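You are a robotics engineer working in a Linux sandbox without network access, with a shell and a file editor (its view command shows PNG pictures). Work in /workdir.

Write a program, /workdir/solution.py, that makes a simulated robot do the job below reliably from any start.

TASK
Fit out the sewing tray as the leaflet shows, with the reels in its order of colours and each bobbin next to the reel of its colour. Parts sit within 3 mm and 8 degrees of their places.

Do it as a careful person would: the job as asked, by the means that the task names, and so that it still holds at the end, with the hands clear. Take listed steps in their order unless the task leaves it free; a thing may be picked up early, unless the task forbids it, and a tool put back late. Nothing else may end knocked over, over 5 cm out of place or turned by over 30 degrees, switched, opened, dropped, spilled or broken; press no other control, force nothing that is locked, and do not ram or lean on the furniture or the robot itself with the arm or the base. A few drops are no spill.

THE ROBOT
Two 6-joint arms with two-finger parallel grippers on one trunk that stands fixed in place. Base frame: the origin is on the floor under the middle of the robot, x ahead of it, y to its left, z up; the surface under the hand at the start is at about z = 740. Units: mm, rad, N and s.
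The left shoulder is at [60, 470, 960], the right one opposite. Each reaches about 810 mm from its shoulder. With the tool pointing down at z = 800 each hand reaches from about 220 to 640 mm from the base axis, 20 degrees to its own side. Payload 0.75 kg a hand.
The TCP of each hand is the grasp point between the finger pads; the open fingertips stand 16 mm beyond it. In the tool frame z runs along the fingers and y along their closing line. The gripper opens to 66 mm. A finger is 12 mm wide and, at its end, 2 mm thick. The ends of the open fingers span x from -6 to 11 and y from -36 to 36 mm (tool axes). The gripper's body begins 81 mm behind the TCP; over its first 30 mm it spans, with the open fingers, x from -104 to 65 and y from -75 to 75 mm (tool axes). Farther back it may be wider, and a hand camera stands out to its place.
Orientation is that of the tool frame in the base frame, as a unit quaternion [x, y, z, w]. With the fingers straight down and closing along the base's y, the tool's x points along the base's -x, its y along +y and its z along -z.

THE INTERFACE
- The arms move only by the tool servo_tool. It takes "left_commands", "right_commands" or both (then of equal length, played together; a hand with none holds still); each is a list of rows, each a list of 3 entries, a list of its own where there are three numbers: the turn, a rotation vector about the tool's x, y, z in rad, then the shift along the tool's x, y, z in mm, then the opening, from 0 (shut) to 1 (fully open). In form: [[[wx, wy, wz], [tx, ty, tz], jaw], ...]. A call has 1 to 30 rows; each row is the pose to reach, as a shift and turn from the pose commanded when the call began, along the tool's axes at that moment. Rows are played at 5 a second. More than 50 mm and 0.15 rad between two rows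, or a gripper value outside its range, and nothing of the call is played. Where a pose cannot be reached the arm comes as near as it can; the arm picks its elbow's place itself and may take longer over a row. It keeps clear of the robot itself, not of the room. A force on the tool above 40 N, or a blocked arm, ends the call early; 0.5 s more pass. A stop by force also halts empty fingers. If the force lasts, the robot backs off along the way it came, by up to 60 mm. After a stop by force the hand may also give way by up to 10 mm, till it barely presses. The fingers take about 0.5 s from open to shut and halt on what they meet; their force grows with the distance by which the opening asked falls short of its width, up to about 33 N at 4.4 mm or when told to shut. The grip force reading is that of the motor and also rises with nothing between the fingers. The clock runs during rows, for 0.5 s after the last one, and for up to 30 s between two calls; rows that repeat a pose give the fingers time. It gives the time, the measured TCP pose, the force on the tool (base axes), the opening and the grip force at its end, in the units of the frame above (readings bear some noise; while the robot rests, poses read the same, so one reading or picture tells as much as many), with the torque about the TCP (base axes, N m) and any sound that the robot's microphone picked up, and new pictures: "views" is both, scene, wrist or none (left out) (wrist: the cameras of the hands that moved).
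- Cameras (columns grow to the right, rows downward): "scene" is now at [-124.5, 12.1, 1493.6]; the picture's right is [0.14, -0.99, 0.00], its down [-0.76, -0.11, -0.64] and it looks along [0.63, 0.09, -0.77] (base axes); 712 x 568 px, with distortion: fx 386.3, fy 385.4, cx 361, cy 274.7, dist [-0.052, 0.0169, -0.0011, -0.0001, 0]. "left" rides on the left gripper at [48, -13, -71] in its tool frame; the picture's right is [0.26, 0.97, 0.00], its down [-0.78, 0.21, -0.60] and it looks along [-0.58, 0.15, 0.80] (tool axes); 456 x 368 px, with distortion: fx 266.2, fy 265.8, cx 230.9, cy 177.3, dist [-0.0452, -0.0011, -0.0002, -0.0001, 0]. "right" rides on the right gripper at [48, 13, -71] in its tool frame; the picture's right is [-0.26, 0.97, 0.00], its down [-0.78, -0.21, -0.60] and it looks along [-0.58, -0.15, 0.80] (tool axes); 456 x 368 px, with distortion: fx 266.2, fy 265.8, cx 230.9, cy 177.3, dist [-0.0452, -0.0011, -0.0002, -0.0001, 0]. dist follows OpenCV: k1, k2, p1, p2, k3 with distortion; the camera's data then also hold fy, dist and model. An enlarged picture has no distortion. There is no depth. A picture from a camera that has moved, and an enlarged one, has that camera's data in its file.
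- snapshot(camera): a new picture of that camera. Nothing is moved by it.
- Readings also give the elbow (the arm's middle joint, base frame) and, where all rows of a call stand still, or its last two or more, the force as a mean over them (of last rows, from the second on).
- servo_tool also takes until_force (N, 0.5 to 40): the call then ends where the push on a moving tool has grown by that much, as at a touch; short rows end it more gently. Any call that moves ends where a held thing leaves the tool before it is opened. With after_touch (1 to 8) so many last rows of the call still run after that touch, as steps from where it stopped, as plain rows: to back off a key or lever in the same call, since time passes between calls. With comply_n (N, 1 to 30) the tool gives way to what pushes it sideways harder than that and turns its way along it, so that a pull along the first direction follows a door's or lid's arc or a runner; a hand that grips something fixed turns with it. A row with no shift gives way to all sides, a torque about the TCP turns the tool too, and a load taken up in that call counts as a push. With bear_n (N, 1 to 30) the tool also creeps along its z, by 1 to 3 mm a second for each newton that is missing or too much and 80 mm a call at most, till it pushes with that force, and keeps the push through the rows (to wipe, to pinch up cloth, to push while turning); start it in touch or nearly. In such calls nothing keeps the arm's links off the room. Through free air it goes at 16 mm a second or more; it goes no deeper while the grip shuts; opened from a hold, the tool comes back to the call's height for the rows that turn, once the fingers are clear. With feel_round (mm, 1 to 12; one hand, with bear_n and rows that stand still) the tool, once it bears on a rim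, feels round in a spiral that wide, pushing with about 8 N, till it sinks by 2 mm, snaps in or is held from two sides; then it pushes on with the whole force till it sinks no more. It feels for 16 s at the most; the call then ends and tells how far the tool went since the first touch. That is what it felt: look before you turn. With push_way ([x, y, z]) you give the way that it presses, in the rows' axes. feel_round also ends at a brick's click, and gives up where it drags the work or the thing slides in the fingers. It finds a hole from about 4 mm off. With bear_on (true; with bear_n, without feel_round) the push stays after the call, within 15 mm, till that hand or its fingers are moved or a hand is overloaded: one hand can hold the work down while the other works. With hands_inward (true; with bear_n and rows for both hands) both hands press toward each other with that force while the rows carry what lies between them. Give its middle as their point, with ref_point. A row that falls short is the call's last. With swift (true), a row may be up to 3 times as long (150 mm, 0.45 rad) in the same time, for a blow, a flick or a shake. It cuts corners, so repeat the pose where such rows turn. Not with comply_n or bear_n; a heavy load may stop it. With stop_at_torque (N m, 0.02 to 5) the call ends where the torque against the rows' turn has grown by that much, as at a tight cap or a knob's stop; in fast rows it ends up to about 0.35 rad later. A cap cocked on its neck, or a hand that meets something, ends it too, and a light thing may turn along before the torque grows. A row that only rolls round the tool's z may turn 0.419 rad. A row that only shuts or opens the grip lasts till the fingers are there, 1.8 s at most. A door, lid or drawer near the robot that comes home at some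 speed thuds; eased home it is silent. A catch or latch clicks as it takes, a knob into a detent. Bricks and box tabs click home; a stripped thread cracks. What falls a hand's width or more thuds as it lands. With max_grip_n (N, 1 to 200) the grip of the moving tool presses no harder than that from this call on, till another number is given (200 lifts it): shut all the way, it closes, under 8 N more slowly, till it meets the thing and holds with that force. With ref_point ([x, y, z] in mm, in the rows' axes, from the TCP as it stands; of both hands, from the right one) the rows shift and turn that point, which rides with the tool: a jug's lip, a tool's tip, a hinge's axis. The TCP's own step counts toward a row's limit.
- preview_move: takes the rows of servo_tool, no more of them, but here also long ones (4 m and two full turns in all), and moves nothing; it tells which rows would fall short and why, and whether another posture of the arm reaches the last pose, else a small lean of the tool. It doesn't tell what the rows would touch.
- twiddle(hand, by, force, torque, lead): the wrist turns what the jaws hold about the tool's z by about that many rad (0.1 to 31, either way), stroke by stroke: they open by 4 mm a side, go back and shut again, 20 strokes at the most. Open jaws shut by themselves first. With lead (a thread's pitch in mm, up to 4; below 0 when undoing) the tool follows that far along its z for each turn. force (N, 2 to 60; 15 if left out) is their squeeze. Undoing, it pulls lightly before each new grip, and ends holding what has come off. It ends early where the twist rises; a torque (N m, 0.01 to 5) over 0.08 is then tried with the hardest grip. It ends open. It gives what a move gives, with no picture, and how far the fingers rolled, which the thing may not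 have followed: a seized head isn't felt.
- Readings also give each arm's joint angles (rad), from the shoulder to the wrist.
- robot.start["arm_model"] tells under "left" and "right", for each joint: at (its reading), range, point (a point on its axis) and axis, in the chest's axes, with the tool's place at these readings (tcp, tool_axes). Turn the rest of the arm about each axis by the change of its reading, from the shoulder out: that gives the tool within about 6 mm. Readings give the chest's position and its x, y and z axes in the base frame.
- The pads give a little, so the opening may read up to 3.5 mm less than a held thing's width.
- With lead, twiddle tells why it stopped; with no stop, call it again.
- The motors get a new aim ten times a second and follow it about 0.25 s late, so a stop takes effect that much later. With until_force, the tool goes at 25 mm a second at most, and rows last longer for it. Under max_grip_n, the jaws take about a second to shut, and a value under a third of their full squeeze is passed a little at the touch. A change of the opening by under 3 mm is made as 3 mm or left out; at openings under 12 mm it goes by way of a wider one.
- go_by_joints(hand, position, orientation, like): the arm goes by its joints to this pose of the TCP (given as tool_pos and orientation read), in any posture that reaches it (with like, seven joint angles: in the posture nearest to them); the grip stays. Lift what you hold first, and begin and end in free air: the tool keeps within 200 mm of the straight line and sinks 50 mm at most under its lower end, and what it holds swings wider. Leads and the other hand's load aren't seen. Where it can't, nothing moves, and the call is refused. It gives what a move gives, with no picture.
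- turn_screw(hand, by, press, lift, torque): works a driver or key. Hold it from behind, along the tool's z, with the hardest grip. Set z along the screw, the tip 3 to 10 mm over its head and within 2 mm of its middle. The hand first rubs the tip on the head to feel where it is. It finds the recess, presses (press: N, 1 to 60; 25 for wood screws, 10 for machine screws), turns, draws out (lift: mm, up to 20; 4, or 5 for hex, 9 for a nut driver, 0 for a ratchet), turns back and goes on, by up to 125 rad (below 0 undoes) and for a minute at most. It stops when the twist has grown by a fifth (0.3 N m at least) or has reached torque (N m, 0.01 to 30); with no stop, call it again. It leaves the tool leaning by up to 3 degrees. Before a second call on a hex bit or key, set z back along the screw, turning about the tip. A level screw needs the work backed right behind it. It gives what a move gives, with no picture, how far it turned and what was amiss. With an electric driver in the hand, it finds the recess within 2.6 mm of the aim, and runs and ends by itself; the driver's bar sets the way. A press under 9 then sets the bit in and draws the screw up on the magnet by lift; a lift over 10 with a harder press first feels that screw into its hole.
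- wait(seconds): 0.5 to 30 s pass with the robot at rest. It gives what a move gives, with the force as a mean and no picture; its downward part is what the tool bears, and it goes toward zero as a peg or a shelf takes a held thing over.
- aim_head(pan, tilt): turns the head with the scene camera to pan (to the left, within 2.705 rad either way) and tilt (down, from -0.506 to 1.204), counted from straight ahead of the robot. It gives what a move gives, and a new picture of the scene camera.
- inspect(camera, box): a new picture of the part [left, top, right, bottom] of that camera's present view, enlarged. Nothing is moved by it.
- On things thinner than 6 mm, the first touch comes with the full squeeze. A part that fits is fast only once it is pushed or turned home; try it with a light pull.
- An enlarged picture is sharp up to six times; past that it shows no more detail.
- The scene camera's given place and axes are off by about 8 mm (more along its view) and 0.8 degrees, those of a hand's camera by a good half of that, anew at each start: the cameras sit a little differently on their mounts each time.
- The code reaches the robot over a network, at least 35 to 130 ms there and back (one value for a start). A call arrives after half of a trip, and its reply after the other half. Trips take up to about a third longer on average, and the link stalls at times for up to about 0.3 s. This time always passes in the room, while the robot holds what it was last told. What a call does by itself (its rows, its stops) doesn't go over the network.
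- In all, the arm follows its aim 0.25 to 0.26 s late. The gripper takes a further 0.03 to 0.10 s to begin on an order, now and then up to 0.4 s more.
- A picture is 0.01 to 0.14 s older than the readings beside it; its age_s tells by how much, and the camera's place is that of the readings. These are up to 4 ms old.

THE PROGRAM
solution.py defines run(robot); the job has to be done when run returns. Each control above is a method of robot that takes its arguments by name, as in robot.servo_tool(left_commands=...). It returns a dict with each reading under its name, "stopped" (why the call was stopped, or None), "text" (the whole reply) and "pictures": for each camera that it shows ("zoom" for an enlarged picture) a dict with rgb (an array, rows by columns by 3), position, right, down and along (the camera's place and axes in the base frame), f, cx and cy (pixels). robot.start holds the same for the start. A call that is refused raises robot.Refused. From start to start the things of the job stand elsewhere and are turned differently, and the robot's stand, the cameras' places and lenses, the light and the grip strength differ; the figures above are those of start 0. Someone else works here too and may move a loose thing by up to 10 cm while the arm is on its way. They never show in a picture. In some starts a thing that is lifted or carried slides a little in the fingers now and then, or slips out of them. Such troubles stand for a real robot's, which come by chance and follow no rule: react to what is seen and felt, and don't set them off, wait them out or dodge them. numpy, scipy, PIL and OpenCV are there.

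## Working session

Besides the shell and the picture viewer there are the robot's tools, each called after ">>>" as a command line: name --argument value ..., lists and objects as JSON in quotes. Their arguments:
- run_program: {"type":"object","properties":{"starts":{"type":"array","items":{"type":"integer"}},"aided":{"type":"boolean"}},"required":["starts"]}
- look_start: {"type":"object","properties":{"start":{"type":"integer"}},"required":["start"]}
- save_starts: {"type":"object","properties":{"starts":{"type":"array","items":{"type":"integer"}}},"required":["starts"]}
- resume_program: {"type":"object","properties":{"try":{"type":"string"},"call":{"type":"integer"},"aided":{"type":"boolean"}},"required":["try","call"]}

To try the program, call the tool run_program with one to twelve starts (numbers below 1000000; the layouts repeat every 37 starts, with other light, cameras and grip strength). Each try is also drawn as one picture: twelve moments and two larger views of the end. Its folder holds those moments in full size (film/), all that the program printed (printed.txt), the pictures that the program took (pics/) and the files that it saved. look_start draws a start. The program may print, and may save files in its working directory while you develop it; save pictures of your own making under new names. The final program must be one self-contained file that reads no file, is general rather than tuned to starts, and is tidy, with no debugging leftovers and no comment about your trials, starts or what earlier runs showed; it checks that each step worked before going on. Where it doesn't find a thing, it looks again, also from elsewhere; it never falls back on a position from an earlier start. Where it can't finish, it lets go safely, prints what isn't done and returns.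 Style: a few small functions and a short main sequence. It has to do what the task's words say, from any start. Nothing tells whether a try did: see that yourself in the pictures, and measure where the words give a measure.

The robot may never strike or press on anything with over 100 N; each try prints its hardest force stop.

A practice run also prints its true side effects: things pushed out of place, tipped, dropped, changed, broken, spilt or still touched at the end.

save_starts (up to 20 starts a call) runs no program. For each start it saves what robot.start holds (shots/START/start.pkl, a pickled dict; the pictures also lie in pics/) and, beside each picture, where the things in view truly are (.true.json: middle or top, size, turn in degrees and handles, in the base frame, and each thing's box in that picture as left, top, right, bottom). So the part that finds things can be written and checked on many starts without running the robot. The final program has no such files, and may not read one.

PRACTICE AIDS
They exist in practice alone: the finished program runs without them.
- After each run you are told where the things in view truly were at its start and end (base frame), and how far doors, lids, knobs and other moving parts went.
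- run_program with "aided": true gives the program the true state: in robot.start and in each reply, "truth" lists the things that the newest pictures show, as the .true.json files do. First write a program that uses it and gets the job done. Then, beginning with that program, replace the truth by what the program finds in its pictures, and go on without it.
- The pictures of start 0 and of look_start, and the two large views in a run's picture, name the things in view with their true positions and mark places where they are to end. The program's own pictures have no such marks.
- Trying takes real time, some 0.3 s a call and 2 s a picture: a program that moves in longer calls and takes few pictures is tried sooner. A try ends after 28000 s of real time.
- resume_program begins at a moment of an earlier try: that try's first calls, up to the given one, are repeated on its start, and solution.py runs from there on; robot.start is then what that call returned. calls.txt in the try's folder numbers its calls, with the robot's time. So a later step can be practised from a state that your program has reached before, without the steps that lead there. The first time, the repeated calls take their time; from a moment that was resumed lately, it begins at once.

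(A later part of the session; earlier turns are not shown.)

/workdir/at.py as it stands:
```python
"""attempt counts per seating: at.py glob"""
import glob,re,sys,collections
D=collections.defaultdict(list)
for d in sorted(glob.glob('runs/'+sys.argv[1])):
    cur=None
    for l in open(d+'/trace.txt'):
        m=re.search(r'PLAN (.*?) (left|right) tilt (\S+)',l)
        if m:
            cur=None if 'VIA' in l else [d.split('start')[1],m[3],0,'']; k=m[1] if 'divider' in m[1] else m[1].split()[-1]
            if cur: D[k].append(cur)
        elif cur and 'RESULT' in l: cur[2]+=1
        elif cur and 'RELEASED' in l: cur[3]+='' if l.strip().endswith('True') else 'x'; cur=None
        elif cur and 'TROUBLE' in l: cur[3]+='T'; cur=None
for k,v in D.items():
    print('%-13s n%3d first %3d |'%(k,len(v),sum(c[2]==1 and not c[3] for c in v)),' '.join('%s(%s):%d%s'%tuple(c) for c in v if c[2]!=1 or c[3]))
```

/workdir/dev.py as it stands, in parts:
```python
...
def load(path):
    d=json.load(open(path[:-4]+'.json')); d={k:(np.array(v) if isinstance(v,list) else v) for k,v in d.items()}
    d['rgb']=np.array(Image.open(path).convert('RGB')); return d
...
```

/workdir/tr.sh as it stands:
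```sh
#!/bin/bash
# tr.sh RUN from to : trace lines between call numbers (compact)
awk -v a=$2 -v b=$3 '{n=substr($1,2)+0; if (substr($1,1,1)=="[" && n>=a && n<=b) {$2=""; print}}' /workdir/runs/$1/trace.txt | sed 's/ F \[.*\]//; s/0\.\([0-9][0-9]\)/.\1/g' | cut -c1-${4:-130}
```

View /workdir/runs/025_start85/film.png

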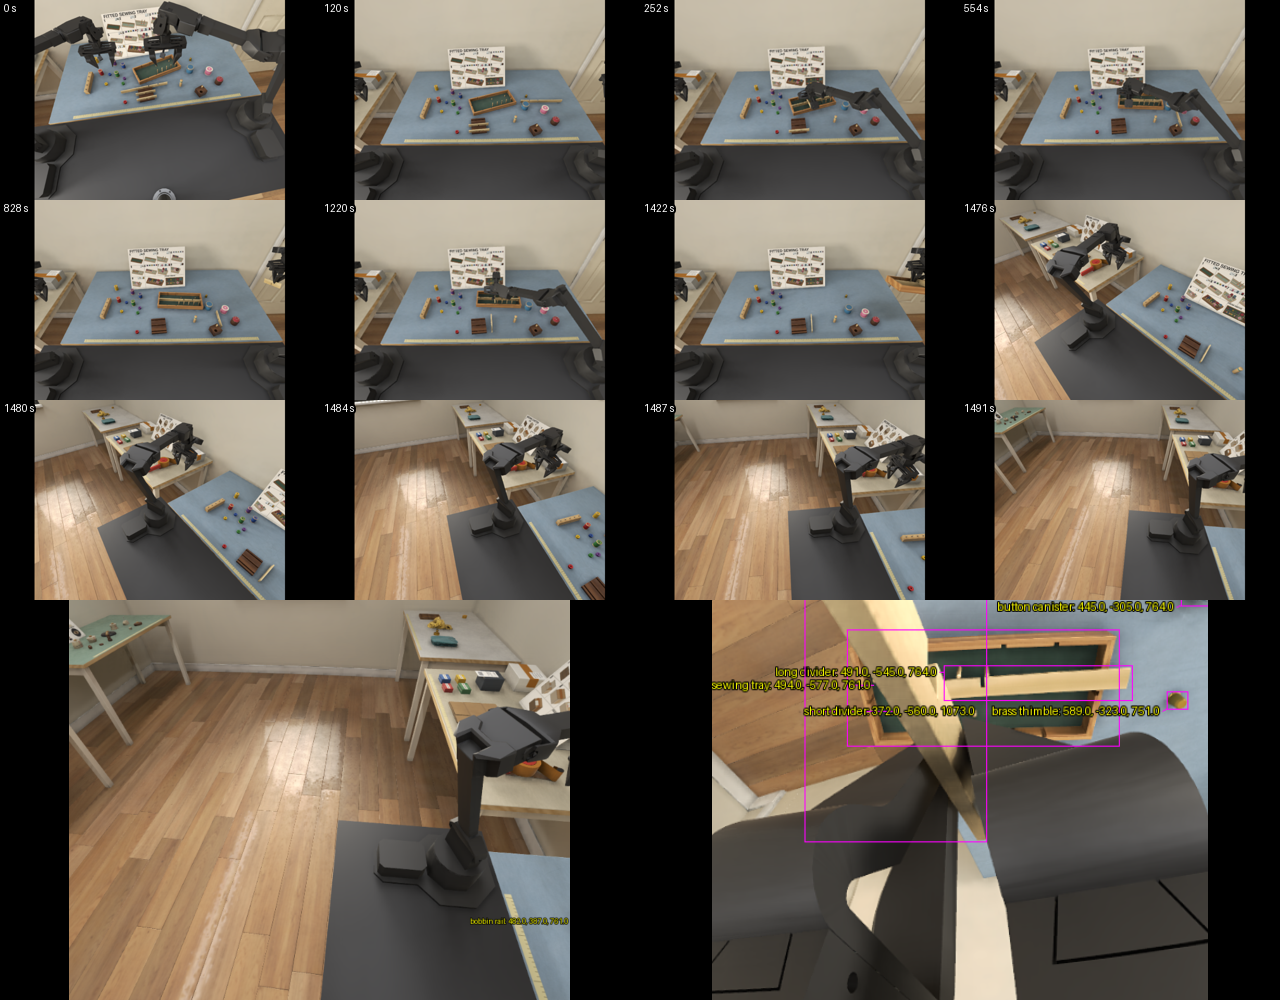

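```bash
cd /workdir && grep -n "TROUBLE\|PLAN\|RESULT\|RELEASED\|STOPPED\|PULL\|moved" runs/025_start85/trace.txt | cut -d: -f2- | sed 's/ [0-9]*s\]/]/' | cut -c1-150 | head -110
```

```text
[27] PLAN long divider right tilt -10 cost 1.1 grip [ 0.   -0.   17.48] from [391.28  28.45 745.  ] VIA [ 545. -420.]
[42] STOPPED servo_tool stopped in row 11 (right hand): the held thing left the tool; the commanded pose is now the measured one | clock: 107.3 left_t
[42] TROUBLE the arm stopped: stopped in row 11 (right hand): the held thing left the tool; the commanded pose is now the measured one
[42] TROUBLE it slipped out of the fingers
[54]    moved rack 353.5 24.7 740.0 | -0 0 -1479 -> 351.6 24.5 740.0 | -0 -0 -1477 
[54]    moved long divider 0.0 0.0 0.0 | 0 0 0 -> 544.8 -420.0 740.0 | 0 -0 -1572 
[54] PLAN long divider right tilt -20 cost 0.1 grip [-25.     0.    18.07] from [ 544.82 -420.04  740.  ] 
[82]     RESULT long divider True TRUE [-1.   0.3  0.6] tilt 0
[86]     RELEASED long divider -0.0 0.0 0.0 | 0 -0 0 True
[86] PLAN short divider right tilt -25 cost 0.1 grip [-32.     0.    19.28] from [348.77  24.45 745.  ] 
[115]     RESULT short divider False TRUE [ 1.  -2.9 38.6] tilt 0
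[126]     RESULT short divider False TRUE [ 3.2 -2.6 42.6] tilt 0
[139]     RESULT short divider False TRUE [-0.3 -0.4 39.6] tilt 2
[152]     RESULT short divider False TRUE [ 0.3 -1.7 40.6] tilt 3
[166]     RESULT short divider False TRUE [ 0.7 -3.9 43.6] tilt 3
[181]     RESULT short divider False TRUE [-0.3  0.  31.6] tilt 6
[198] TROUBLE the arm stopped: row 3 (row 3: joint 2 at its end (1 is at the shoulder); short by 7.0 mm and 0.0 rad)
[201] STOPPED servo_tool stopped in row 7 (right hand): the arm was blocked; the commanded pose is now the measured one | clock: 338.4 left_tool_pos: 
[201] TROUBLE the arm stopped: stopped in row 7 (right hand): the arm was blocked; the commanded pose is now the measured one
[212]    moved tray 538.9 -68.2 740.0 | -0 -0 1882 -> 547.2 -128.8 740.0 | -0 0 1523 
[212]    moved canister 491.3 -290.1 740.0 | 0 0 -0 -> 489.0 -312.1 740.0 | 0 0 0 
[224]     RESULT short divider False TRUE [-266.1  138.7    4.6] tilt 1
[230]     RESULT short divider False TRUE [-266.1  138.7    4.6] tilt 1
[236]     RESULT short divider False TRUE [-265.1  139.8    3.6] tilt 1
[242]     RESULT short divider False TRUE [-265.2  140.8    2.6] tilt 0
[248]     RESULT short divider False TRUE [-264.3  142.8    3.6] tilt 0
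[254]     RESULT short divider False TRUE [-266.2  141.7    2.6] tilt 0
[260]     RESULT short divider False TRUE [-266.3  142.7    2.6] tilt 0
[266]     RESULT short divider False TRUE [-265.3  143.7    3.6] tilt 0
[266] TROUBLE it does not go in
[286]     RESULT short divider True TRUE [-265.3  142.8   -7.4] tilt 0
[290]     RELEASED short divider -0.9 -0.1 -0.0 | 0 0 -5 False
[290] PLAN short divider right tilt -20 cost 0.1 grip [19.    0.   19.07] from [310.71  21.44 745.  ] 
[320]     RESULT short divider False TRUE [ 2.7 -1.3 38.6] tilt 1
[333]     RESULT short divider False TRUE [ 0.6 -0.4 37.6] tilt 1
[344]     RESULT short divider False TRUE [ 1.7 -2.3 38.6] tilt 0
[357]     RESULT short divider False TRUE [ 1.7  0.2 37.6] tilt 1
[368]     RESULT short divider False TRUE [ 4.8 -1.6 40.6] tilt 1
[381]     RESULT short divider False TRUE [ 1.7  0.2 37.6] tilt 1
[392]     RESULT short divider False TRUE [ 0.8 -0.8 36.6] tilt 1
[404]     RESULT short divider False TRUE [ 2.8 -0.7 40.6] tilt 1
[404] TROUBLE it does not go in
[415]    moved tray 547.2 -128.8 740.0 | -0 0 1523 -> 550.6 -125.1 740.0 | -0 0 1509 
[425]     RESULT short divider True TRUE [-242.1  175.6   -7.4] tilt 0
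[429]     RELEASED short divider -0.1 0.0 -0.0 | -0 0 -1 False
[429] PLAN short divider right tilt 25 cost 0.1 grip [19.    0.   19.28] from [ 364.94 -269.93  740.  ] 
[458]     RESULT short divider False TRUE [ 3.8 -1.6 40.6] tilt 0
[470]     RESULT short divider False TRUE [ 4.8 -1.6 41.6] tilt 1
[486]     RESULT short divider False TRUE [ 2.8 -0.7 38.6] tilt 1
[498]     RESULT short divider False TRUE [ 1.8 -0.8 37.6] tilt 1
[510]     RESULT short divider False TRUE [ 3.8 -1.6 40.6] tilt 1
[522]     RESULT short divider False TRUE [ 4.8 -1.6 41.6] tilt 1
[535]     RESULT short divider False TRUE [ 2.8 -1.7 38.6] tilt 0
[547]     RESULT short divider False TRUE [ 2.7  0.3 37.6] tilt 0
[547] TROUBLE it does not go in
[557]    moved tray 550.6 -125.1 740.0 | -0 0 1509 -> 551.6 -123.9 740.0 | -0 0 1506 
[568]     RESULT short divider True TRUE [-31.5 188.4  -7.4] tilt 1
[572]     RELEASED short divider -1.3 -3.1 -0.0 | 0 -0 5 False
[572] PLAN short divider right tilt 20 cost 0.1 grip [-32.    -0.    19.07] from [ 394.53 -361.42  740.  ] 
[606]     RESULT short divider False TRUE [ 1.6 -1.  35.6] tilt 3
[618]     RESULT short divider False TRUE [ 0.7 -2.  38.6] tilt 0
[630]     RESULT short divider False TRUE [ 0.6 -1.  40.6] tilt 1
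[643]     RESULT short divider False TRUE [ 0.6 -1.  39.6] tilt 3
[656]     RESULT short divider False TRUE [ 0.6 -1.  40.6] tilt 4
[667]     RESULT short divider False TRUE [ 0.6 -0.  38.6] tilt 1
[680]     RESULT short divider False TRUE [-0.4 -1.1 39.6] tilt 1
[693]     RESULT short divider False TRUE [ 0.6 -1.  39.6] tilt 4
[693] TROUBLE it does not go in
[702]    moved tray 551.6 -123.9 740.0 | -0 0 1506 -> 555.3 -120.2 740.0 | -0 0 1515 
[712]     RESULT short divider True TRUE [-243.2  145.3   -6.4] tilt 1
[716]     RELEASED short divider 1.1 -1.2 -0.0 | -0 -0 -14 False
[736] PLAN short divider right tilt 40 cost 0.1 grip [-32.    -0.    19.58] from [ 396.17 -327.86  740.  ] 
[764]     RESULT short divider False TRUE [ 0.5  0.5 37.6] tilt 2
[775]     RESULT short divider False TRUE [ 0.5  1.5 35.6] tilt 3
[788]     RESULT short divider False TRUE [-0.5  0.4 38.6] tilt 3
[801]     RESULT short divider False TRUE [ 1.4  2.5 38.6] tilt 6
[813]     RESULT short divider False TRUE [-0.5  1.4 36.6] tilt 8
[825]     RESULT short divider False TRUE [-0.6  2.4 35.6] tilt 7
[839] TROUBLE the tray is not where it should be
[848]    moved tray 555.3 -120.2 740.0 | -0 0 1515 -> 555.1 -133.2 740.0 | -0 0 1549 
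[856] STOPPED servo_tool stopped in row 9 (right hand): the force on the tool passed its limit at 46 N (the readings are from after the stop); the com
[856] TROUBLE the arm stopped: stopped in row 9 (right hand): the force on the tool passed its limit at 46 N (the readings are from after the stop); t
[866]    moved tray 555.1 -133.2 740.0 | -0 0 1549 -> 553.4 -134.2 740.0 | -0 0 1577 
[874] STOPPED servo_tool stopped in row 10 (right hand): the force on the tool passed its limit at 43 N (the readings are from after the stop); the co
[874] TROUBLE the arm stopped: stopped in row 10 (right hand): the force on the tool passed its limit at 43 N (the readings are from after the stop); 
[884]    moved tray 553.4 -134.2 740.0 | -0 0 1577 -> 547.6 -144.9 740.0 | -0 0 1557 
[884]    moved canister 489.4 -313.0 740.0 | 0 0 0 -> 477.2 -309.2 740.0 | 0 0 0 
[884]    moved ribbon 460.1 -413.3 740.0 | -0 0 0 -> 447.9 -410.7 740.0 | 0 0 0 
[892] STOPPED servo_tool stopped in row 10 (right hand): the force on the tool passed its limit at 42 N (the readings are from after the stop); the co
[892] TROUBLE the arm stopped: stopped in row 10 (right hand): the force on the tool passed its limit at 42 N (the readings are from after the stop); 
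[902]    moved tray 547.6 -144.9 740.0 | -0 0 1557 -> 539.8 -153.2 740.0 | -0 0 1494 
[902]    moved canister 477.2 -309.2 740.0 | 0 0 0 -> 467.9 -305.9 740.0 | 0 0 -0 
[902]    moved ribbon 447.9 -410.7 740.0 | 0 0 0 -> 437.9 -408.1 740.0 | 0 0 0 
[911] STOPPED servo_tool stopped in row 8 (right hand): the force on the tool passed its limit at 47 N (the readings are from after the stop); the com
[911] TROUBLE the arm stopped: stopped in row 8 (right hand): the force on the tool passed its limit at 47 N (the readings are from after the stop); t
[922]    moved tray 539.8 -153.2 740.0 | -0 0 1494 -> 551.8 -162.2 740.0 | -0 0 1412 
[922]    moved ribbon 437.9 -408.1 740.0 | 0 0 0 -> 430.7 -405.1 740.0 | 0 0 0 
[930] STOPPED servo_tool stopped in row 9 (right hand): the force on the tool passed its limit at 48 N (the readings are from after the stop); the com
[930] TROUBLE the arm stopped: stopped in row 9 (right hand): the force on the tool passed its limit at 48 N (the readings are from after the stop); t
[941]    moved tray 551.8 -162.2 740.0 | -0 0 1412 -> 549.1 -163.0 740.0 | -0 0 1431 
[941]    moved canister 467.9 -305.9 740.0 | 0 0 -0 -> 454.3 -306.1 740.0 | 0 0 0 
```

```bash
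cd /workdir && ./tr.sh 025_start85 86 201 170 | grep -v "held\|presence" | cut -c1-150 | head -120
```

```text
[86  look 26 r corr -0.0 0.0 -0.2 | 1 -1 -0 trat:.86 lond:.78
[86  RELEASED long divider -0.0 0.0 0.0 | 0 -0 0 True
[86  PLAN short divider right tilt -25 cost 0.1 grip [-32. 0. 19.28] from [348.77 24.45 745. ]
[88  look 27 r corr 0.5 -1.0 -0.2 | 0 1 -1 trat:.32 racr:.64 shod:.93 shod:.91
[89  reach 1 miss 1.4 -0.2 1.3 1.2 | -0 7 5 run-in 0 w 19.2
[90  look 28 r corr -0.0 -0.2 0.2 | 0 0 -1 trat:.46 racr:.80 shod:.92 shod:.89
[91  reach 1 miss 0.5 -0.1 -0.3 -0.7 | 4 -5 -3 run-in 0 w 19.2
[92  look 29 r corr -0.0 -0.1 0.1 | 0 1 -0 racr:.83 shod:.94 shod:.94
[94  look 30 r corr -0.1 -0.2 -0.0 | 0 0 0 racr:.81 shod:.89 shod:.93
[100  look 31 r corr 0.5 0.7 0.5 | 2 2 1 trat:.82 lond:.80 blur:.76 purb:.89
[100  LAND short divider h 77.5 err -1.8 -1.1 76.9 | -4 11 -5 tilt 1
[101  reach 1 miss 0.9 -0.5 0.0 -0.0 | -6 5 3 run-in 0 w 3.8
[102  look 32 r corr -0.0 0.2 0.4 | -0 -1 0 trat:.88
[102  LAND short divider h 37.7 err 0.3 -0.1 37.5 | 4 3 -4 tilt 0
[102  ATTEMPT short divider [0. 0.]
[103  reach 1 miss 1.1 1.0 -0.3 0.7 | 3 -4 1 run-in 0 w 3.8
[105  look 33 r corr 0.2 0.1 -0.2 | -0 0 1 trat:.90
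[107  look 34 r corr 0.1 0.0 -0.1 | 0 0 -1 trat:.87
[107  LAND short divider h 39.4 err -3.9 6.1 39.1 | -6 4 5 tilt 0
[107  TRUEUP change 0.2 0.2 1.4 | -0 -13 3 total 0.2 0.1 1.4 | 3 -13 1 TRUE [-5.6 -3.9 39.6] tilt 0
[108  reach 1 miss 0.5 -0.3 0.3 -0.5 | -1 -4 -2 run-in 0 w 3.8
[109  look 35 r corr -0.0 -0.1 0.2 | -0 -0 1 trat:.89
[109  LAND short divider h 30.7 err 0.4 -0.4 30.4 | 3 -4 -1 tilt 0
[111  look 36 r corr 0.4 -0.0 -0.4 | -0 -0 0 trat:.89
[111  LAND short divider h 15.1 err 0.5 -0.2 14.9 | 1 -4 5 tilt 0
[113  look 37 r corr -1.1 0.5 -0.2 | -0 0 -1 trat:.90
[113  LAND short divider h 12.2 err -1.2 -0.4 11.5 | -3 12 3 tilt 0
[115  look 38 r corr -0.4 0.4 -0.2 | -0 -0 1 trat:.88
[115  LAND short divider h 39.0 err -2.8 -1.1 37.7 | -10 21 8 tilt 0
[115  RESULT short divider False TRUE [ 1. -2.9 38.6] tilt 0
[115  ATTEMPT short divider [ .19 -.01]
[116  reach 1 miss 0.8 -0.3 -0.7 -0.9 | -1 -1 -1 run-in 0 w 3.8
[118  look 39 r corr 0.1 -0.2 0.1 | 0 0 -1 trat:.89
[120  look 40 r corr 0.0 0.1 0.0 | -0 0 -0 trat:.86
[120  LAND short divider h 36.7 err -3.3 6.0 36.6 | -1 2 7 tilt 1
[120  TRUEUP change 0.0 -0.0 -0.6 | 1 1 -1 total 0.4 0.1 0.7 | 3 -12 0 TRUE [-5.6 -3.9 38.6] tilt 1
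[121  reach 1 miss 0.9 -0.1 0.8 0.2 | 2 2 0 run-in 0 w 3.8
[122  look 41 r corr -0.0 0.2 0.2 | -0 0 0 trat:.89
[122  LAND short divider h 31.1 err -0.4 -0.6 31.0 | -1 2 0 tilt 1
[124  look 42 r corr -0.3 -0.2 -0.2 | 0 -0 -1 trat:.89
[124  LAND short divider h 22.2 err -1.0 -0.7 21.8 | -3 7 4 tilt 1
[126  look 43 r corr 0.2 0.3 0.0 | -0 0 0 trat:.88
[126  LAND short divider h 41.4 err -3.3 -2.1 40.6 | -6 15 4 tilt 0
[126  RESULT short divider False TRUE [ 3.2 -2.6 42.6] tilt 0
[126  ATTEMPT short divider [ .46 -.36]
[127  reach 1 miss 0.8 -0.0 -0.7 -0.3 | -2 1 -2 run-in 0 w 3.8
[129  look 44 r corr 0.2 0.1 -0.1 | 0 0 0 trat:.88
[131  look 45 r corr -0.1 -0.1 -0.0 | 0 0 -0 trat:.88
[131  LAND short divider h 40.6 err -4.1 5.9 40.1 | -5 9 10 tilt 0
[131  TRUEUP change 0.0 0.0 0.3 | -1 -2 0 total 0.4 0.1 1.0 | 3 -13 1 TRUE [-5.6 -3.9 41.6] tilt 0
[132  reach 1 miss 0.9 -0.2 0.8 0.6 | 2 -0 1 run-in 0 w 3.8
[133  look 46 r corr -0.0 -0.0 0.2 | 0 0 0 trat:.89
[133  LAND short divider h 31.5 err -0.4 -0.4 31.5 | -1 0 -1 tilt 1
[135  look 47 r corr -0.1 -0.1 0.1 | -1 0 1 trat:.90
[135  LAND short divider h 17.7 err 0.3 -0.3 17.5 | -2 -2 4 tilt 1
[137  look 48 r corr -0.0 -0.0 -0.3 | 0 0 0 trat:.89
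[137  LAND short divider h 10.7 err -1.3 -0.5 10.4 | -3 6 3 tilt 2
[139  look 49 r corr -0.0 0.8 0.0 | -1 0 1 trat:.88
[139  LAND short divider h 37.1 err -1.6 0.1 36.8 | -6 5 7 tilt 2
[139  RESULT short divider False TRUE [-0.3 -0.4 39.6] tilt 2
[139  ATTEMPT short divider [-0.2 -.28]
[140  reach 1 miss 0.1 0.1 -0.0 0.2 | -1 1 1 run-in 0 w 3.8
[142  look 50 r corr 0.0 -0.1 0.1 | -0 0 0 trat:.89
[144  look 51 r corr -0.2 -0.1 -0.2 | 0 -0 -0 trat:.87
[144  LAND short divider h 40.3 err -4.3 5.0 39.8 | -8 8 4 tilt 2
[144  TRUEUP change 0.1 -0.1 -0.8 | 1 1 -0 total 0.4 0.0 0.2 | 2 -13 1 TRUE [-5.6 -3.9 42.6] tilt 2
[145  reach 1 miss 0.8 -0.6 -0.3 -0.4 | 1 -3 -0 run-in 0 w 3.8
[146  look 52 r corr 0.2 -0.1 0.3 | -0 0 0 trat:.87
[146  LAND short divider h 30.7 err 0.7 0.2 30.6 | -1 -3 1 tilt 2
[148  look 53 r corr 0.1 0.2 0.0 | -1 0 1 trat:.92
[148  LAND short divider h 20.2 err 0.3 -0.0 20.2 | 2 1 5 tilt 2
[150  look 54 r corr -0.7 0.3 -0.4 | 0 0 -1 trat:.90
[150  LAND short divider h 9.2 err -1.0 -0.6 8.6 | -3 10 3 tilt 3
[152  look 55 r corr -0.2 0.4 -0.0 | -0 -0 1 trat:.91
[152  LAND short divider h 38.2 err -1.8 -0.7 37.3 | -7 14 6 tilt 3
[152  RESULT short divider False TRUE [ 0.3 -1.7 40.6] tilt 3
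[152  ATTEMPT short divider [-.02 .45]
[153  reach 1 miss 0.8 0.7 -0.1 0.3 | 1 1 1 run-in 0 w 3.8
[155  look 56 r corr 0.1 0.2 -0.2 | 0 0 0 trat:.89
[157  look 57 r corr 0.2 0.1 0.1 | -0 0 0 trat:.87
[157  LAND short divider h 42.3 err -5.6 5.0 41.6 | -12 11 5 tilt 3
[157  TRUEUP change -0.1 -0.0 -0.4 | 0 1 0 total 0.3 -0.1 -0.2 | 2 -12 1 TRUE [-5. -5.2 45.6] tilt 3
[159  reach 2 miss 0.8 -0.6 0.4 -0.5 | 0 -2 0 run-in 0 w 3.8
[160  look 58 r corr 0.0 0.0 0.1 | 0 -0 0 trat:.89
[160  LAND short divider h 30.7 err 0.3 -1.0 30.6 | -0 -2 1 tilt 3
[162  look 59 r corr 0.5 -0.5 -0.6 | 1 0 -0 trat:.89
[162  LAND short divider h 19.7 err -0.7 -0.9 19.6 | 2 1 1 tilt 3
[164  look 60 r corr -0.8 0.7 0.2 | -1 0 -0 trat:.89
[164  LAND short divider h 8.6 err -1.0 -0.4 8.2 | 0 6 2 tilt 3
[166  look 61 r corr -0.3 0.3 0.0 | -0 -0 -0 trat:.86
[166  LAND short divider h 41.1 err -4.2 -1.6 39.9 | -8 19 5 tilt 3
[166  RESULT short divider False TRUE [ 0.7 -3.9 43.6] tilt 3
[166  ATTEMPT short divider [-.14 -.71]
[167  reach 1 miss 0.4 -0.2 0.3 0.2 | -1 -3 -1 run-in 0 w 3.8
[169  look 62 r corr -1.6 0.6 -0.5 | 1 1 -2 trat:.91
[171  look 63 r corr -0.6 0.3 -0.1 | 0 -1 -2 trat:.89
[171  LAND short divider h 36.5 err 0.4 6.3 36.5 | -2 -1 12 tilt 4
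[171  TRUEUP change 0.0 0.0 0.1 | -0 6 -1 total 0.3 -0.0 -0.1 | 1 -7 0 TRUE [-6.3 0.8 41.6] tilt 4
[172  reach 1 miss 0.9 0.5 -0.6 -1.4 | 2 1 1 run-in 0 w 3.8
[173  look 64 r corr 0.3 -0.2 -0.1 | 1 -0 -1 trat:.88
[173  LAND short divider h 29.8 err -0.1 1.1 29.8 | -2 0 2 tilt 4
[175  look 65 r corr -0.2 -0.1 -0.1 | -0 -0 0 trat:.91
[175  LAND short divider h 19.8 err 0.5 0.4 19.7 | 3 2 4 tilt 4
[177  look 66 r corr 0.1 0.3 0.1 | -1 0 2 trat:.90
[177  LAND short divider h 7.9 err -0.8 0.1 7.5 | 3 6 0 tilt 5
[179  look 67 r corr -0.7 0.5 -0.4 | 1 0 -1 trat:.91
[179  LAND short divider h 7.8 err -1.0 -0.3 7.1 | 0 11 -2 tilt 5
[181  look 68 r corr -0.7 -1.3 -0.3 | 8 -0 -18 trat:.48
[181  LAND short divider h 26.7 err 1.8 -0.3 26.3 | 4 -7 13 tilt 6
[181  RESULT short divider False TRUE [-0.3 0. 31.6] tilt 6
[181  ATTEMPT short divider [ 1.24 -.23]
[182  reach 1 miss 2.6 -1.6 -1.0 -6.0 | -4 -8 1 run-in 0 w 3.8
[186  look 69 r corr 2.4 -4.3 -0.3 | 4 3 0 trat:.89
[188  look 70 r corr 0.0 0.3 0.2 | -3 1 3 trat:.82
[188  LAND short divider h 36.4 err -2.7 1.2 29.2 | -9 118 4 tilt 5
[188  TRUEUP change 0.3 0.8 2.0 | -2 114 -1 total 0.3 0.7 2.1 | -1 107 -3 TRUE [ 0.7 -3.4 31.6] tilt 5
[192  reach 4 miss 0.7 0.1 0.5 2.0 | -1 4 -1 run-in 0 w 3.8
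[193  look 71 r corr -0.0 -1.8 0.6 | 1 4 -0 trat:.68
[193  LAND short divider h 32.7 err -1.8 -1.5 32.2 | 1 7 1 tilt 9
[194  reach 1 miss 0.8 -0.3 0.7 1.0 | 0 2 -2 run-in 0 w 3.8
```

```bash
cd /workdir && ./tr.sh 025_start85 27 86 200 | cut -c1-170 | head -70; python3 - <<'EOF'
import pickle
L=pickle.load(open('/workdir/runs/025_start85/calls.pkl','rb'))
for i in range(30,90):
    n,k,r=L[i]
    for t in r.get('truth') or []:
        if t['name']=='long divider' or t['name']=='sewing tray': print(i+1,n,t['name'],t['centre'],t['yaw'],t['tilt'],r['right_width'])
EOF
```

```text
[27  look 7 r corr 0.8 -0.7 0.1 | 14 0 2 trat:.91 racr:.69 lond:.65 canc:.90 neec:.86
[27  PLAN long divider right tilt -10 cost 1.1 grip [ 0. -0. 17.48] from [391.28 28.45 745. ] VIA [ 545. -420.]
[29  look 8 r corr 0.3 -0.9 0.9 | 1 2 -0 trat:.77 racr:.54 lond:.84 shod:.95 shod:.92 neec:.90
[30  reach 1 miss 1.1 0.7 -0.2 -1.6 | 1 -2 -0 run-in 0 w 19.2
[31  look 9 r corr 0.4 0.3 -0.5 | 1 -0 0 trat:.81 racr:.61 lond:.79 shod:.87 shod:.86
[32  reach 1 miss 1.0 0.7 -0.0 1.3 | 0 1 -3 run-in 0 w 19.2
[33  look 10 r corr -0.2 -0.4 0.2 | 1 0 -0 trat:.87 racr:.50 lond:.77 shod:.90 shod:.77
[35  look 11 r corr -0.0 -0.2 -0.1 | 1 0 0 trat:.87 racr:.44 lond:.91 shod:.90 shod:.62
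[37  held .93 0.0 -0.1 -0.1 | -5 2 -4
[41  look 12 r corr 0.1 -0.2 0.5 | 2 -0 0 ribr:.85
[41  held .75 -0.0 0.0 0.0 | 1 1 -2
[41  LAND long divider h 82.1 err 1.7 1.4 81.2 | -9 -5 -5 tilt 1
[42  STOPPED servo_tool stopped in row 11 (right hand): the held thing left the tool; the commanded pose is now the measured one | clock: 107.3 left_tool_pos: [296.4, 559
[42  TROUBLE the arm stopped: stopped in row 11 (right hand): the held thing left the tool; the commanded pose is now the measured one
[42  TROUBLE it slipped out of the fingers
[54  survey 13
[54  UPDATE rair:.81 shod:.91 shod:.87 blob:.91 pinp:.86 canc:.65 ribr:.83 neec:.76 redr:.87 blur:.79 yelr:.59 grer:.81 purr:.80 thit:.82 redb:.97 blub:.97 yelb:.93 greb:
[54  moved rack 353.5 24.7 740.0 | -0 0 -1479 -> 351.6 24.5 740.0 | -0 -0 -1477
[54  moved long divider 0.0 0.0 0.0 | 0 0 0 -> 544.8 -420.0 740.0 | 0 -0 -1572
[54  PLAN long divider right tilt -20 cost 0.1 grip [-25. 0. 18.07] from [ 544.82 -42.04 740. ]
[57  look 14 r corr 0.0 -0.6 0.1 | 2 -1 1 trat:.64 lond:.46 ribr:.82 thit:.66
[58  reach 1 miss 0.8 0.8 0.1 0.7 | 4 -4 3 run-in 0 w 19.0
[59  look 15 r corr 0.1 0.1 0.0 | 0 -1 0 lond:.62 ribr:.71
[60  reach 1 miss 0.9 -0.4 0.8 -0.5 | 0 0 -4 run-in 12 w 19.0
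[61  look 16 r corr 0.0 0.1 -0.1 | -0 -0 0 lond:.67 ribr:.68
[63  look 17 r corr 0.0 -0.1 -0.1 | -0 0 0 lond:.69 ribr:.68
[65  held .68 -0.0 0.1 0.0 | 3 -0 1
[68  look 18 r corr -0.0 0.3 1.0 | 1 -2 2 trat:.94
[68  held .90 0.0 -0.0 -0.0 | -3 1 -2
[68  LAND long divider h 73.1 err -0.7 -2.0 72.9 | -15 1 4 tilt 1
[70  reach 2 miss 1.0 0.2 0.4 -0.2 | 0 -0 4 run-in 0 w 4.2
[71  look 19 r corr -0.2 0.1 0.1 | 1 -1 0 trat:.93
[71  held .92 0.0 -0.0 -0.0 | -3 1 -2
[71  LAND long divider h 37.7 err 0.1 -0.4 37.6 | 3 1 -4 tilt 0
[71  ATTEMPT long divider [0. 0.]
[72  reach 1 miss 1.7 -0.9 -0.4 -0.7 | 7 2 -2 run-in 0 w 4.2
[74  look 20 r corr -0.1 -0.1 0.2 | 1 -1 1 trat:.90
[76  look 21 r corr 0.4 0.2 0.0 | 1 0 -1 trat:.91
[76  held .93 -0.0 -0.1 0.0 | -2 0 -1
[76  LAND long divider h 41.3 err 1.6 2.5 40.7 | -14 -4 -9 tilt 1
[76  TRUEUP change -0.0 -0.0 0.2 | 4 3 -1 total 0.0 0.0 0.3 | -2 2 -0 TRUE [ 0.9 2.9 41.6] tilt 1
[77  reach 1 miss 0.4 0.1 -0.1 0.8 | -2 5 -1 run-in 0 w 4.2
[78  look 22 r corr -0.2 0.2 0.2 | 0 -1 -0 trat:.89
[78  held .92 0.0 -0.1 -0.0 | -3 0 -1
[78  LAND long divider h 32.3 err -0.2 -0.3 31.7 | -3 -4 1 tilt 0
[80  look 23 r corr -0.1 -0.2 -0.0 | 1 -0 -0 trat:.90
[80  held .92 0.0 -0.1 -0.0 | -3 1 -2
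[80  LAND long divider h 19.0 err -0.1 0.0 18.6 | -1 -3 0 tilt 0
[82  look 24 r corr 0.0 -0.0 0.0 | 0 -1 -0 trat:.90
[82  held .94 -0.0 -0.1 0.0 | -3 1 -4
[82  LAND long divider h 0.1 err -0.0 0.1 0.1 | -0 -0 1 tilt 0
[82  RESULT long divider True TRUE [-1. 0.3 0.6] tilt 0
[84  look 25 r corr 0.1 0.2 0.1 | -1 -0 -0 trat:.82 lond:.94
[86  look 26 r corr -0.0 0.0 -0.2 | 1 -1 -0 trat:.86 lond:.78
[86  RELEASED long divider -0.0 0.0 0.0 | 0 -0 0 True
[86  PLAN short divider right tilt -25 cost 0.1 grip [-32. 0. 19.28] from [348.77 24.45 745. ]Traceback (most recent call last):
  File "<stdin>", line 6, in <module>
KeyError: 'right_width'
```

```bash
cd /workdir && python3 - <<'EOF'
import pickle
L=pickle.load(open('/workdir/runs/025_start85/calls.pkl','rb'))
last=None
for i in range(30,90):
    n,k,r=L[i]
    s=[(t['name'][:4],t['centre'],t['yaw'],t['tilt']) for t in r.get('truth') or [] if t['name'] in('long divider','sewing tray')]
    if s and s!=last and i in (36,40,41,46,47,56,64,67,81,85): print(i+1,n,s,r.get('right_width'))
    last=s
EOF
cat lk.py; ./tr.sh 025_start74 88 119 200 | cut -c1-170 | head -40
```

```text
42 servo_tool [('sewi', [530.0, -68.0, 761.0], 108.0, 0), ('long', [535.0, -420.0, 752.0], 90.0, 0)] 0.0
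"""lk.py RUN n1 n2 ... : overlays of saved looks (n = after, -n = before, rn = raw)"""
from core import *
import sys
def restore(run,n,after=True):
    s0,s1=pickle.load(open(f'/workdir/runs/{run}/look{n:03d}.pkl','rb')); s=s1 if after else s0
    pic=dict(s0['pic']); pic['rgb']=cv2.imdecode(pic['rgb'],1)
    T=Table.__new__(Table); T.tray,T.rack,T.leaflet=Body('tray',tray_solids()),Body('rack',rack_solids()),Body('leaflet',leaflet_solids()); T.tape=Body('tape',[box((-10,10),(-500,500),(0,0.05),'tape')])
    T.parts=sum(make_steps(T.tray,THREADS),[])
    T.backdrop=[T.leaflet,T.tape,Body('beyond',[box((-300,220),(-900,900),(0,.05),'finger')],upright(0,0))]; T.sides=np.array([(-1,0,230.),(0,1,-600),(0,-1,-600)])
    T.bodies=[T.tray,T.rack]+T.backdrop+T.parts; pool=list(T.bodies); B=[]
    for name,at in zip(s['names'],s['poses']):
        b=next(b for b in pool if b.name==name); pool.remove(b); b.pose=at; B.append(b)
    for b,c in zip(B,s['carriers']):
        if c is not None: b.ride(B[c])
    h=Hand.__new__(Hand); h.side,h.q,h.width,h.errors,h.spread,h.mount,h.picture,h.taken=s['side'],s['q'],s['width'],s['errors'].copy(),s['spread'].copy(),s['mount'],pic,s['taken']
    h.view=View(pic,s['view']); h.fingers=[Body('finger',finger_solids(k),np.eye(4)) for k in(-1,1)]; h.show_fingers(); h.held=None
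    if s['held']: h.held=B[s['held']]; h.held.ride(h.view)
    return h,T
if __name__=='__main__':
    ims=[]
    for a in sys.argv[2:]:
        h,T=restore(sys.argv[1],abs(int(a.strip('r'))),a[0]!='-'); sc=h.expose(T)
        im=overlay(h.view,[b for b in sc if b not in T.backdrop],sc,2) if a[0]!='r' else cv2.resize((h.view.rgb/h.view.gain.mean()*1.15).clip(0,255).astype(np.uint8),None,fx=2,fy=2,interpolation=cv2.INTER_CUBIC)
        cv2.putText(im,a,(5,25),0,0.9,(255,255,0),2); ims.append(im)
    n=len(ims); sheet(ims,2 if n<=4 else 3,size=(800,650) if n<=2 else (700,565) if n<=4 else (600,485))
[88  look 30 l corr -0.1 -0.2 -0.0 | 0 -0 -0 trat:.80 racr:.92 lond:.86
[88  held .70 -0.0 -0.1 0.1 | -3 0 1
[88  LAND short divider h 23.5 err 1.2 -0.5 23.1 | 2 -7 -3 tilt 1
[90  look 31 l corr -0.1 0.1 0.1 | -0 0 1 trat:.64 racr:.96 lond:.82
[90  held .65 -0.1 -0.2 0.0 | -2 -0 0
[90  LAND short divider h 38.6 err 2.6 -2.4 38.1 | -4 -9 -0 tilt 1
[90  RESULT short divider False TRUE [ 2.5 2.5 38.6] tilt 1
[90  ATTEMPT short divider [-.44 .19]
[91  reach 1 miss 0.5 -0.1 -0.3 0.2 | -1 -3 2 run-in 0 w 3.8
[93  look 32 l corr 0.2 -0.0 0.1 | 0 1 -0 trat:.72 racr:.91 lond:.85
[95  look 33 l corr -0.3 -0.2 0.1 | 0 -0 0 trat:.68 racr:1.00 lond:.83
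[95  held .66 -0.1 -0.2 0.0 | -2 0 -0
[95  LAND short divider h 41.1 err 4.8 3.1 40.6 | -19 -9 -3 tilt 1
[95  TRUEUP change -0.0 0.0 0.1 | 0 0 0 total -0.1 0.2 1.8 | -2 7 -0 TRUE [-3.6 5.4 40.6] tilt 1
[99  reach 4 miss 0.9 -0.8 0.2 0.5 | -3 3 2 run-in 0 w 3.8
[100  look 34 l corr 0.3 -0.0 0.3 | -0 1 -1 trat:.61 racr:1.00 lond:.89
[100  held .63 -0.0 -0.2 0.1 | -3 -1 -1
[100  LAND short divider h 31.5 err -0.9 0.3 31.3 | -4 -3 -1 tilt 0
[102  look 35 l corr 0.3 0.0 0.1 | 0 -0 -0 trat:.85 racr:1.00 lond:.83
[102  held .67 -0.1 -0.2 0.1 | -4 -1 -0
[102  LAND short divider h 19.4 err -0.7 0.6 19.4 | 1 1 -2 tilt 0
[104  look 36 l corr 0.4 0.1 -0.2 | 2 0 -1 trat:.68 racr:1.00 lond:.81
[104  held .90 -0.0 -0.2 0.1 | -3 -0 1
[104  LAND short divider h 0.7 err -0.1 0.1 0.6 | 4 1 1 tilt 0
[104  RESULT short divider True TRUE [ 0.5 -0.5 0.6] tilt 0
[106  look 37 l corr 0.1 0.1 0.0 | 1 0 -0 trat:.45 racr:1.00 lond:.97 shod:.91
[108  look 38 l corr -0.6 0.2 0.0 | 0 -2 1 trat:.67 racr:.80 lond:.93 shod:.90 shod:.18 thit:.95
[108  RELEASED short divider 0.0 -0.0 0.0 | 0 -0 -0 True
[108  PLAN short divider left tilt -10 cost 0.1 grip [19. 0. 18.48] from [273.24 6.84 745. ]
[111  look 39 l corr 0.1 -0.1 1.0 | -0 -1 -1 trat:.58 racr:.91 lond:.83 shod:.23
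[111  presence -.81 short divider
[111  TROUBLE it is not where it should be
[119  survey 40
[119  UPDATE lond:p.55 rair:.80 shod:p.55 shod:.00 blob:.97 pinp:.86 canc:.86 ribr:.90 neec:.91 redr:.91 blur:.83 yelr:.78 grer:.88 purr:.87 thit:.86 redb:.98 blub:.96 ye
[119  moved short divider 273.2 60.8 745.0 | 0 -0 -1464 -> 0.0 0.0 0.0 | 0 0 0 LOST
```

```bash
cd /workdir && export OMP_NUM_THREADS=1; python3 - <<'EOF'
import pickle,glob,numpy as np
np.set_printoptions(precision=1,suppress=True)
last=None
for n in range(2,40):
    s0,s1=pickle.load(open(f'/workdir/runs/025_start74/look{n:03d}.pkl','rb'))
    R=s1['poses'][1]; o=[(np.linalg.inv(R)@p)[:3,3].round(1) for nm,p in zip(s1['names'],s1['poses']) if nm=='short divider'][1]
    if last is None or np.abs(o-last).max()>0.3: print(n,s0['side'],o,R[:2,3])
    last=o
EOF
python3 lk.py 025_start74 39 r39
```

```text
2 left [  0. -40.   5.] [318.8  64.3]
3 left [ -0.6 -39.7   5. ] [318.5  64.3]
4 left [  0.7 -38.8   5. ] [318.2  64.5]
5 right [  1.4 -39.7   5. ] [318.4  65.4]
6 right [  1.5 -40.6   5. ] [319.3  65.7]
7 right [  0.6 -39.6   5. ] [318.   65.6]
8 left [ -0.4 -42.8   5. ] [320.6  65.1]
9 left [ -0.3 -43.2   5. ] [320.4  64.8]
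10 left [ -0.4 -44.4   5. ] [320.6  64.6]
21 left [ -0.1 -44.6   5. ] [319.2  65.4]
22 left [ -0.6 -46.5   5. ] [319.1  65.4]
38 left [ -1.  -46.3   5. ] [319.4  65.1]
39 left [ -1.7 -46.7   5. ] [319.8  64.5]
```

View /workdir/v/a.png

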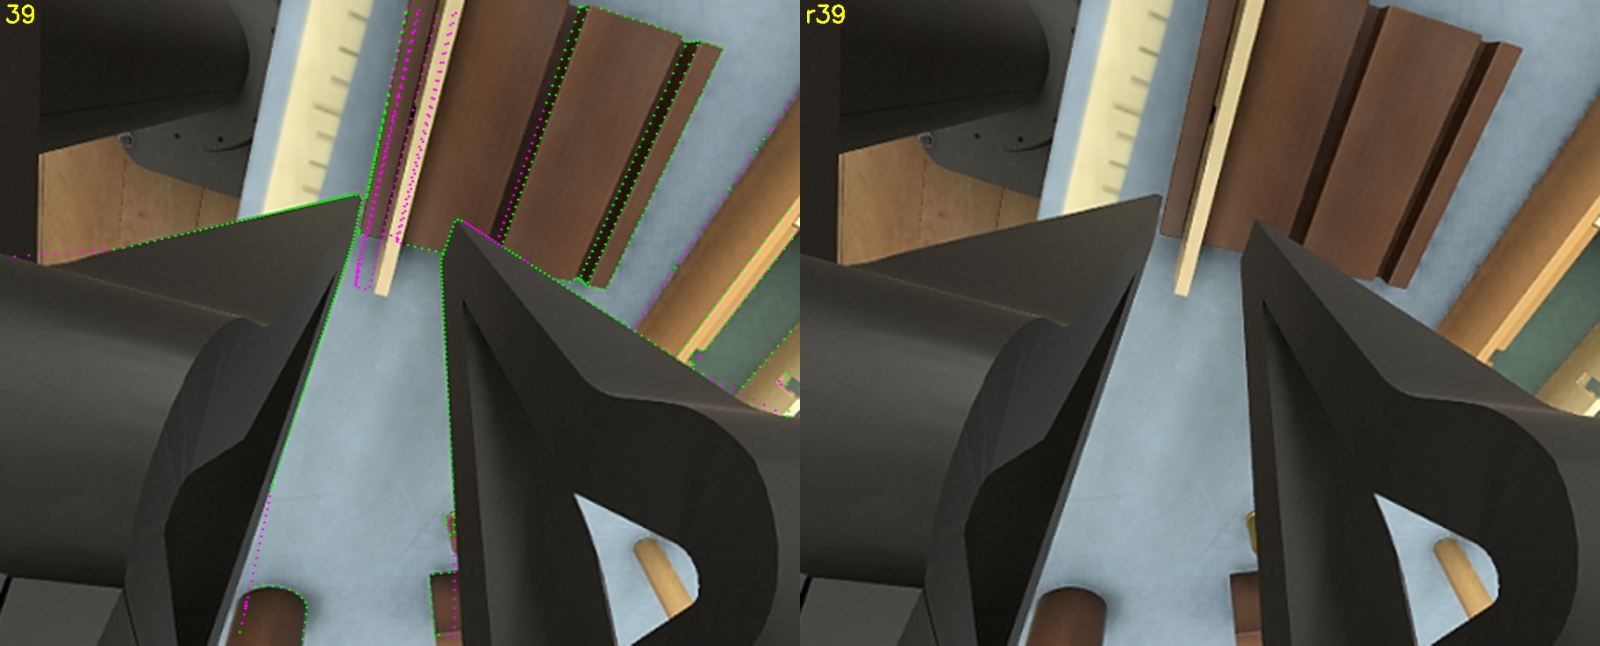

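```bash
cd /workdir && grep -H "RELEASED ribbon\|RELEASED canister\|RELEASED pinc\|RELEASED block" runs/025_*/trace.txt | sed 's/runs\/025_start//; s/\/trace.txt:\[[0-9]* [0-9]*s\] *RELEASED//' | awk '{print $1,$2,$3,$4,$NF}' | paste - - - - | cut -c1-160; python3 at.py '025_*' | cut -c1-200 | head -20
```

```text
101 pincushion 0.2 -0.0 True	101 canister -0.3 -0.4 True	101 ribbon -1.1 1.3 True	101 block -0.9 0.6 False
101 block 0.8 0.4 True	110 pincushion 0.3 0.1 True	110 canister 0.3 0.3 True	110 ribbon 0.7 0.9 True
110 block 0.9 -0.5 True	110 canister -0.3 -0.1 True	64 pincushion -0.7 0.2 True	64 canister -0.0 0.1 True
64 ribbon -0.6 -0.5 True	64 block -1.0 0.6 False	64 block -0.1 -0.9 True	77 pincushion -1.2 0.7 True
77 canister -0.3 0.1 True	77 ribbon -0.2 0.9 True	77 block 0.3 0.1 False	77 block -0.8 0.3 True
88 pincushion -0.2 -0.4 True	88 canister -0.7 -0.3 True	88 ribbon -0.5 -0.8 False	88 ribbon 0.3 -2.2 True
88 block 1.1 -1.1 True	92 pincushion 0.2 0.3 True	92 canister -0.8 -0.4 True	92 ribbon -3.1 0.7 False
92 ribbon -5.1 0.5 False	92 ribbon 0.9 1.0 True	92 block -0.4 0.2 True	92 canister 0.1 -0.9 True
long divider  n  9 first   8 | 77(-35):8T
short divider n 19 first   4 | 101(-30):2 110(-25):4 64(-30):2 64(-10):2 74(-10):2 74(-10):0T 77(-10):2 85(-25):6T 85(-20):8T 85(25):8T 85(20):8T 85(40):6T 88(10):2 92(-10):2 92(-10):6
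reel          n 36 first  35 | 88(-10):0T
rail          n  7 first   6 | 101(-40):2
bobbin        n 40 first  34 | 101(-25):2 64(-30):0T 77(-35):0T 77(30):0T 77(-40):0T 77(45):0T
pincushion    n  7 first   6 | 77(-20):0T
canister      n  8 first   8 | 
ribbon        n  9 first   6 | 88(-20):1x 92(-40):1x 92(10):1x
block         n  6 first   6 | 
thimble       n  6 first   6 | 
case          n  7 first   4 | 101(-40):2 110(-30):2 64(-40):0T
```

```bash
cd /workdir && grep -n "TROUBLE\|PLAN.*bobbin\|PULL" runs/025_start77/trace.txt | cut -d: -f2- | sed 's/ [0-9]*s\]/]/' | cut -c1-130; grep -n "TROUBLE" -B3 runs/025_start64/trace.txt | cut -d: -f2- | cut -c1-160
```

```text
[27] PULL 30
[46] PULLED -27.6 -4.7 0.0 | -0 0 -3
[172] TROUBLE it does not go in
[529] PLAN red bobbin left tilt -10 cost 0.1 grip [-0.   -0.    9.48] from [449.5  212.16 740.  ] 
[557] PLAN blue bobbin left tilt -20 cost 0.1 grip [-0.    0.   10.07] from [441.4  384.29 740.  ] 
[588] PLAN yellow bobbin left tilt -25 cost 0.1 grip [-0.    0.   10.28] from [582.35 200.38 740.  ] 
[619] PLAN green bobbin left tilt -35 cost 0.1 grip [ 0.    0.   10.54] from [554.23 139.46 740.  ] 
[626] TROUBLE the fingers did not close on it
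[637] PLAN green bobbin left tilt 30 cost 0.1 grip [-0.   -0.   10.44] from [564.38 108.3  740.  ] 
[648] TROUBLE the fingers did not close on it
[659] PLAN purple bobbin left tilt -40 cost 0.1 grip [ 0.   -0.   10.58] from [353.83 299.01 740.  ] 
[668] TROUBLE the fingers did not close on it
[678] PLAN purple bobbin left tilt 45 cost 0.1 grip [ 0.   -0.   10.57] from [350.72 257.78 740.  ] 
[708] PLAN green bobbin left tilt 45 cost 0.1 grip [ 0.   -0.   10.57] from [572.38 102.63 740.  ] 
[717] TROUBLE the fingers did not close on it
[745] PLAN green bobbin left tilt -40 cost 0.1 grip [-0.   -0.   10.58] from [575.87  94.79 740.  ] 
[784] TROUBLE it is not where it should be
552-[524 1005s]   reach 2 miss 0.4 -0.4 -0.1 0.0 | 3 -3 -0 run-in 0 w 34.1
0.00
554-[525 1006s]   presence -0.06 purple bobbin
[525 1006s] TROUBLE it is not where it should be
--
0.77 lond:0.55 shod:0.67 canc:0.63 ribr:0.88 blob:0.95 thit:0.50
785-[749 1471s]   held 0.80 0.0 0.0 -0.0 | -0 -0 -0
786-[749 1471s]     LAND needle case h 22.0 err 2.7 10.9 21.7 | 163 -42 -3 F [2 2 2] 
[749 1471s] TROUBLE a pose is out of reach
```

```bash
cd /workdir && grep -h "RELEASED block" runs/025_*/trace.txt | cut -c1-100;  ./tr.sh 025_start77 619 670 200 | grep -v "moved\|UPDATE\|survey" | cut -c1-140
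```

```text
[719 1469s]     RELEASED block -0.9 0.6 0.0 | -0 -0 -1 False
[748 1533s]     RELEASED block 0.8 0.4 0.0 | -0 -0 -0 True
[818 1622s]     RELEASED block 0.9 -0.5 0.0 | -0 0 -3 True
[663 1284s]     RELEASED block -1.0 0.6 0.0 | -0 -0 -3 False
[689 1342s]     RELEASED block -0.1 -0.9 0.0 | 0 -0 1 True
[888 1704s]     RELEASED block 0.3 0.1 0.0 | 0 -0 -4 False
[914 1756s]     RELEASED block -0.8 0.3 -0.0 | 0 0 -0 True
[782 1512s]     RELEASED block 1.1 -1.1 0.0 | -0 -0 1 True
[642 1257s]     RELEASED block -0.4 0.2 0.0 | -0 -0 2 True
[619  look 235 l corr 0.4 0.2 0.1 | -0 -1 -1 trat:.46 racr:1.00 lond:1.00 yelr:.78 grer:.71 rair:.62 redb:.92 blub:.94 yelb:.71
[619  RELEASED yellow bobbin -0.0 -0.0 0.0 | 0 -0 -0 True
[619  PLAN green bobbin left tilt -35 cost 0.1 grip [ 0. 0. 1.54] from [554.23 139.46 740. ]
[621  look 236 l corr 1.1 1.2 0.0 | -2 1 -1 trat:.64 racr:1.00 rair:.20 redb:.25 greb:1.00
[622  reach 1 miss 2.0 1.6 -0.6 2.1 | 6 2 6 run-in 0 w 33.8
[623  look 237 l corr -0.3 -0.1 -0.1 | 0 -0 0 trat:.83 greb:.77
[624  reach 1 miss 1.0 0.0 0.4 1.8 | -2 2 -4 run-in 0 w 33.8
[625  look 238 l corr -0.1 -0.2 -0.0 | 0 -1 0 trat:.99 greb:.58
[626  TROUBLE the fingers did not close on it
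[637  PLAN green bobbin left tilt 30 cost 0.1 grip [-0. -0. 1.44] from [564.38 108.3 740. ]
[639  look 240 l corr 2.4 2.1 -0.4 | 2 1 9 trat:.78 racr:.67 lond:1.00 redr:.89 blur:.84 yelr:.21 grer:.41 greb:.96
[640  reach 1 miss 0.9 0.1 -0.8 0.8 | 3 -1 -3 run-in 6 w 33.9
[641  look 241 l corr 0.5 0.4 0.5 | 1 -0 3 trat:.65 lond:1.00 redr:.89 blur:.81 yelr:.62 grer:.46 greb:.73
[643  reach 2 miss 2.1 -2.0 0.5 -0.9 | 5 6 -1 run-in 24 w 33.9
[644  look 242 l corr 0.2 0.1 0.2 | 0 0 1 trat:.69 lond:.99 redr:.73 blur:.33 yelr:.62 grer:.47 greb:.63
[646  reach 2 miss 0.9 -0.3 -0.7 0.7 | 1 1 1 run-in 18 w 33.9
[647  look 243 l corr -0.0 0.2 -0.1 | 0 -0 0 trat:.65 lond:.99 redr:.79 blur:.37 yelr:.52 grer:.34 greb:.61
[648  TROUBLE the fingers did not close on it
[659  PLAN purple bobbin left tilt -40 cost 0.1 grip [ 0. -0. 1.58] from [353.83 299.01 740. ]
[661  look 245 l corr 2.2 2.5 1.9 | 4 0 -6 purb:.72
[663  reach 2 miss 1.0 1.0 -0.0 -0.6 | 3 -4 1 run-in 0 w 33.9
[664  look 246 l corr 0.2 0.2 -0.0 | 0 -0 -0 purb:.76
[666  reach 2 miss 0.9 0.7 0.2 1.2 | 2 -3 2 run-in 6 w 33.9
[667  look 247 l corr 0.2 -0.0 -0.2 | -0 -0 0 purb:.50
[668  TROUBLE the fingers did not close on it
```

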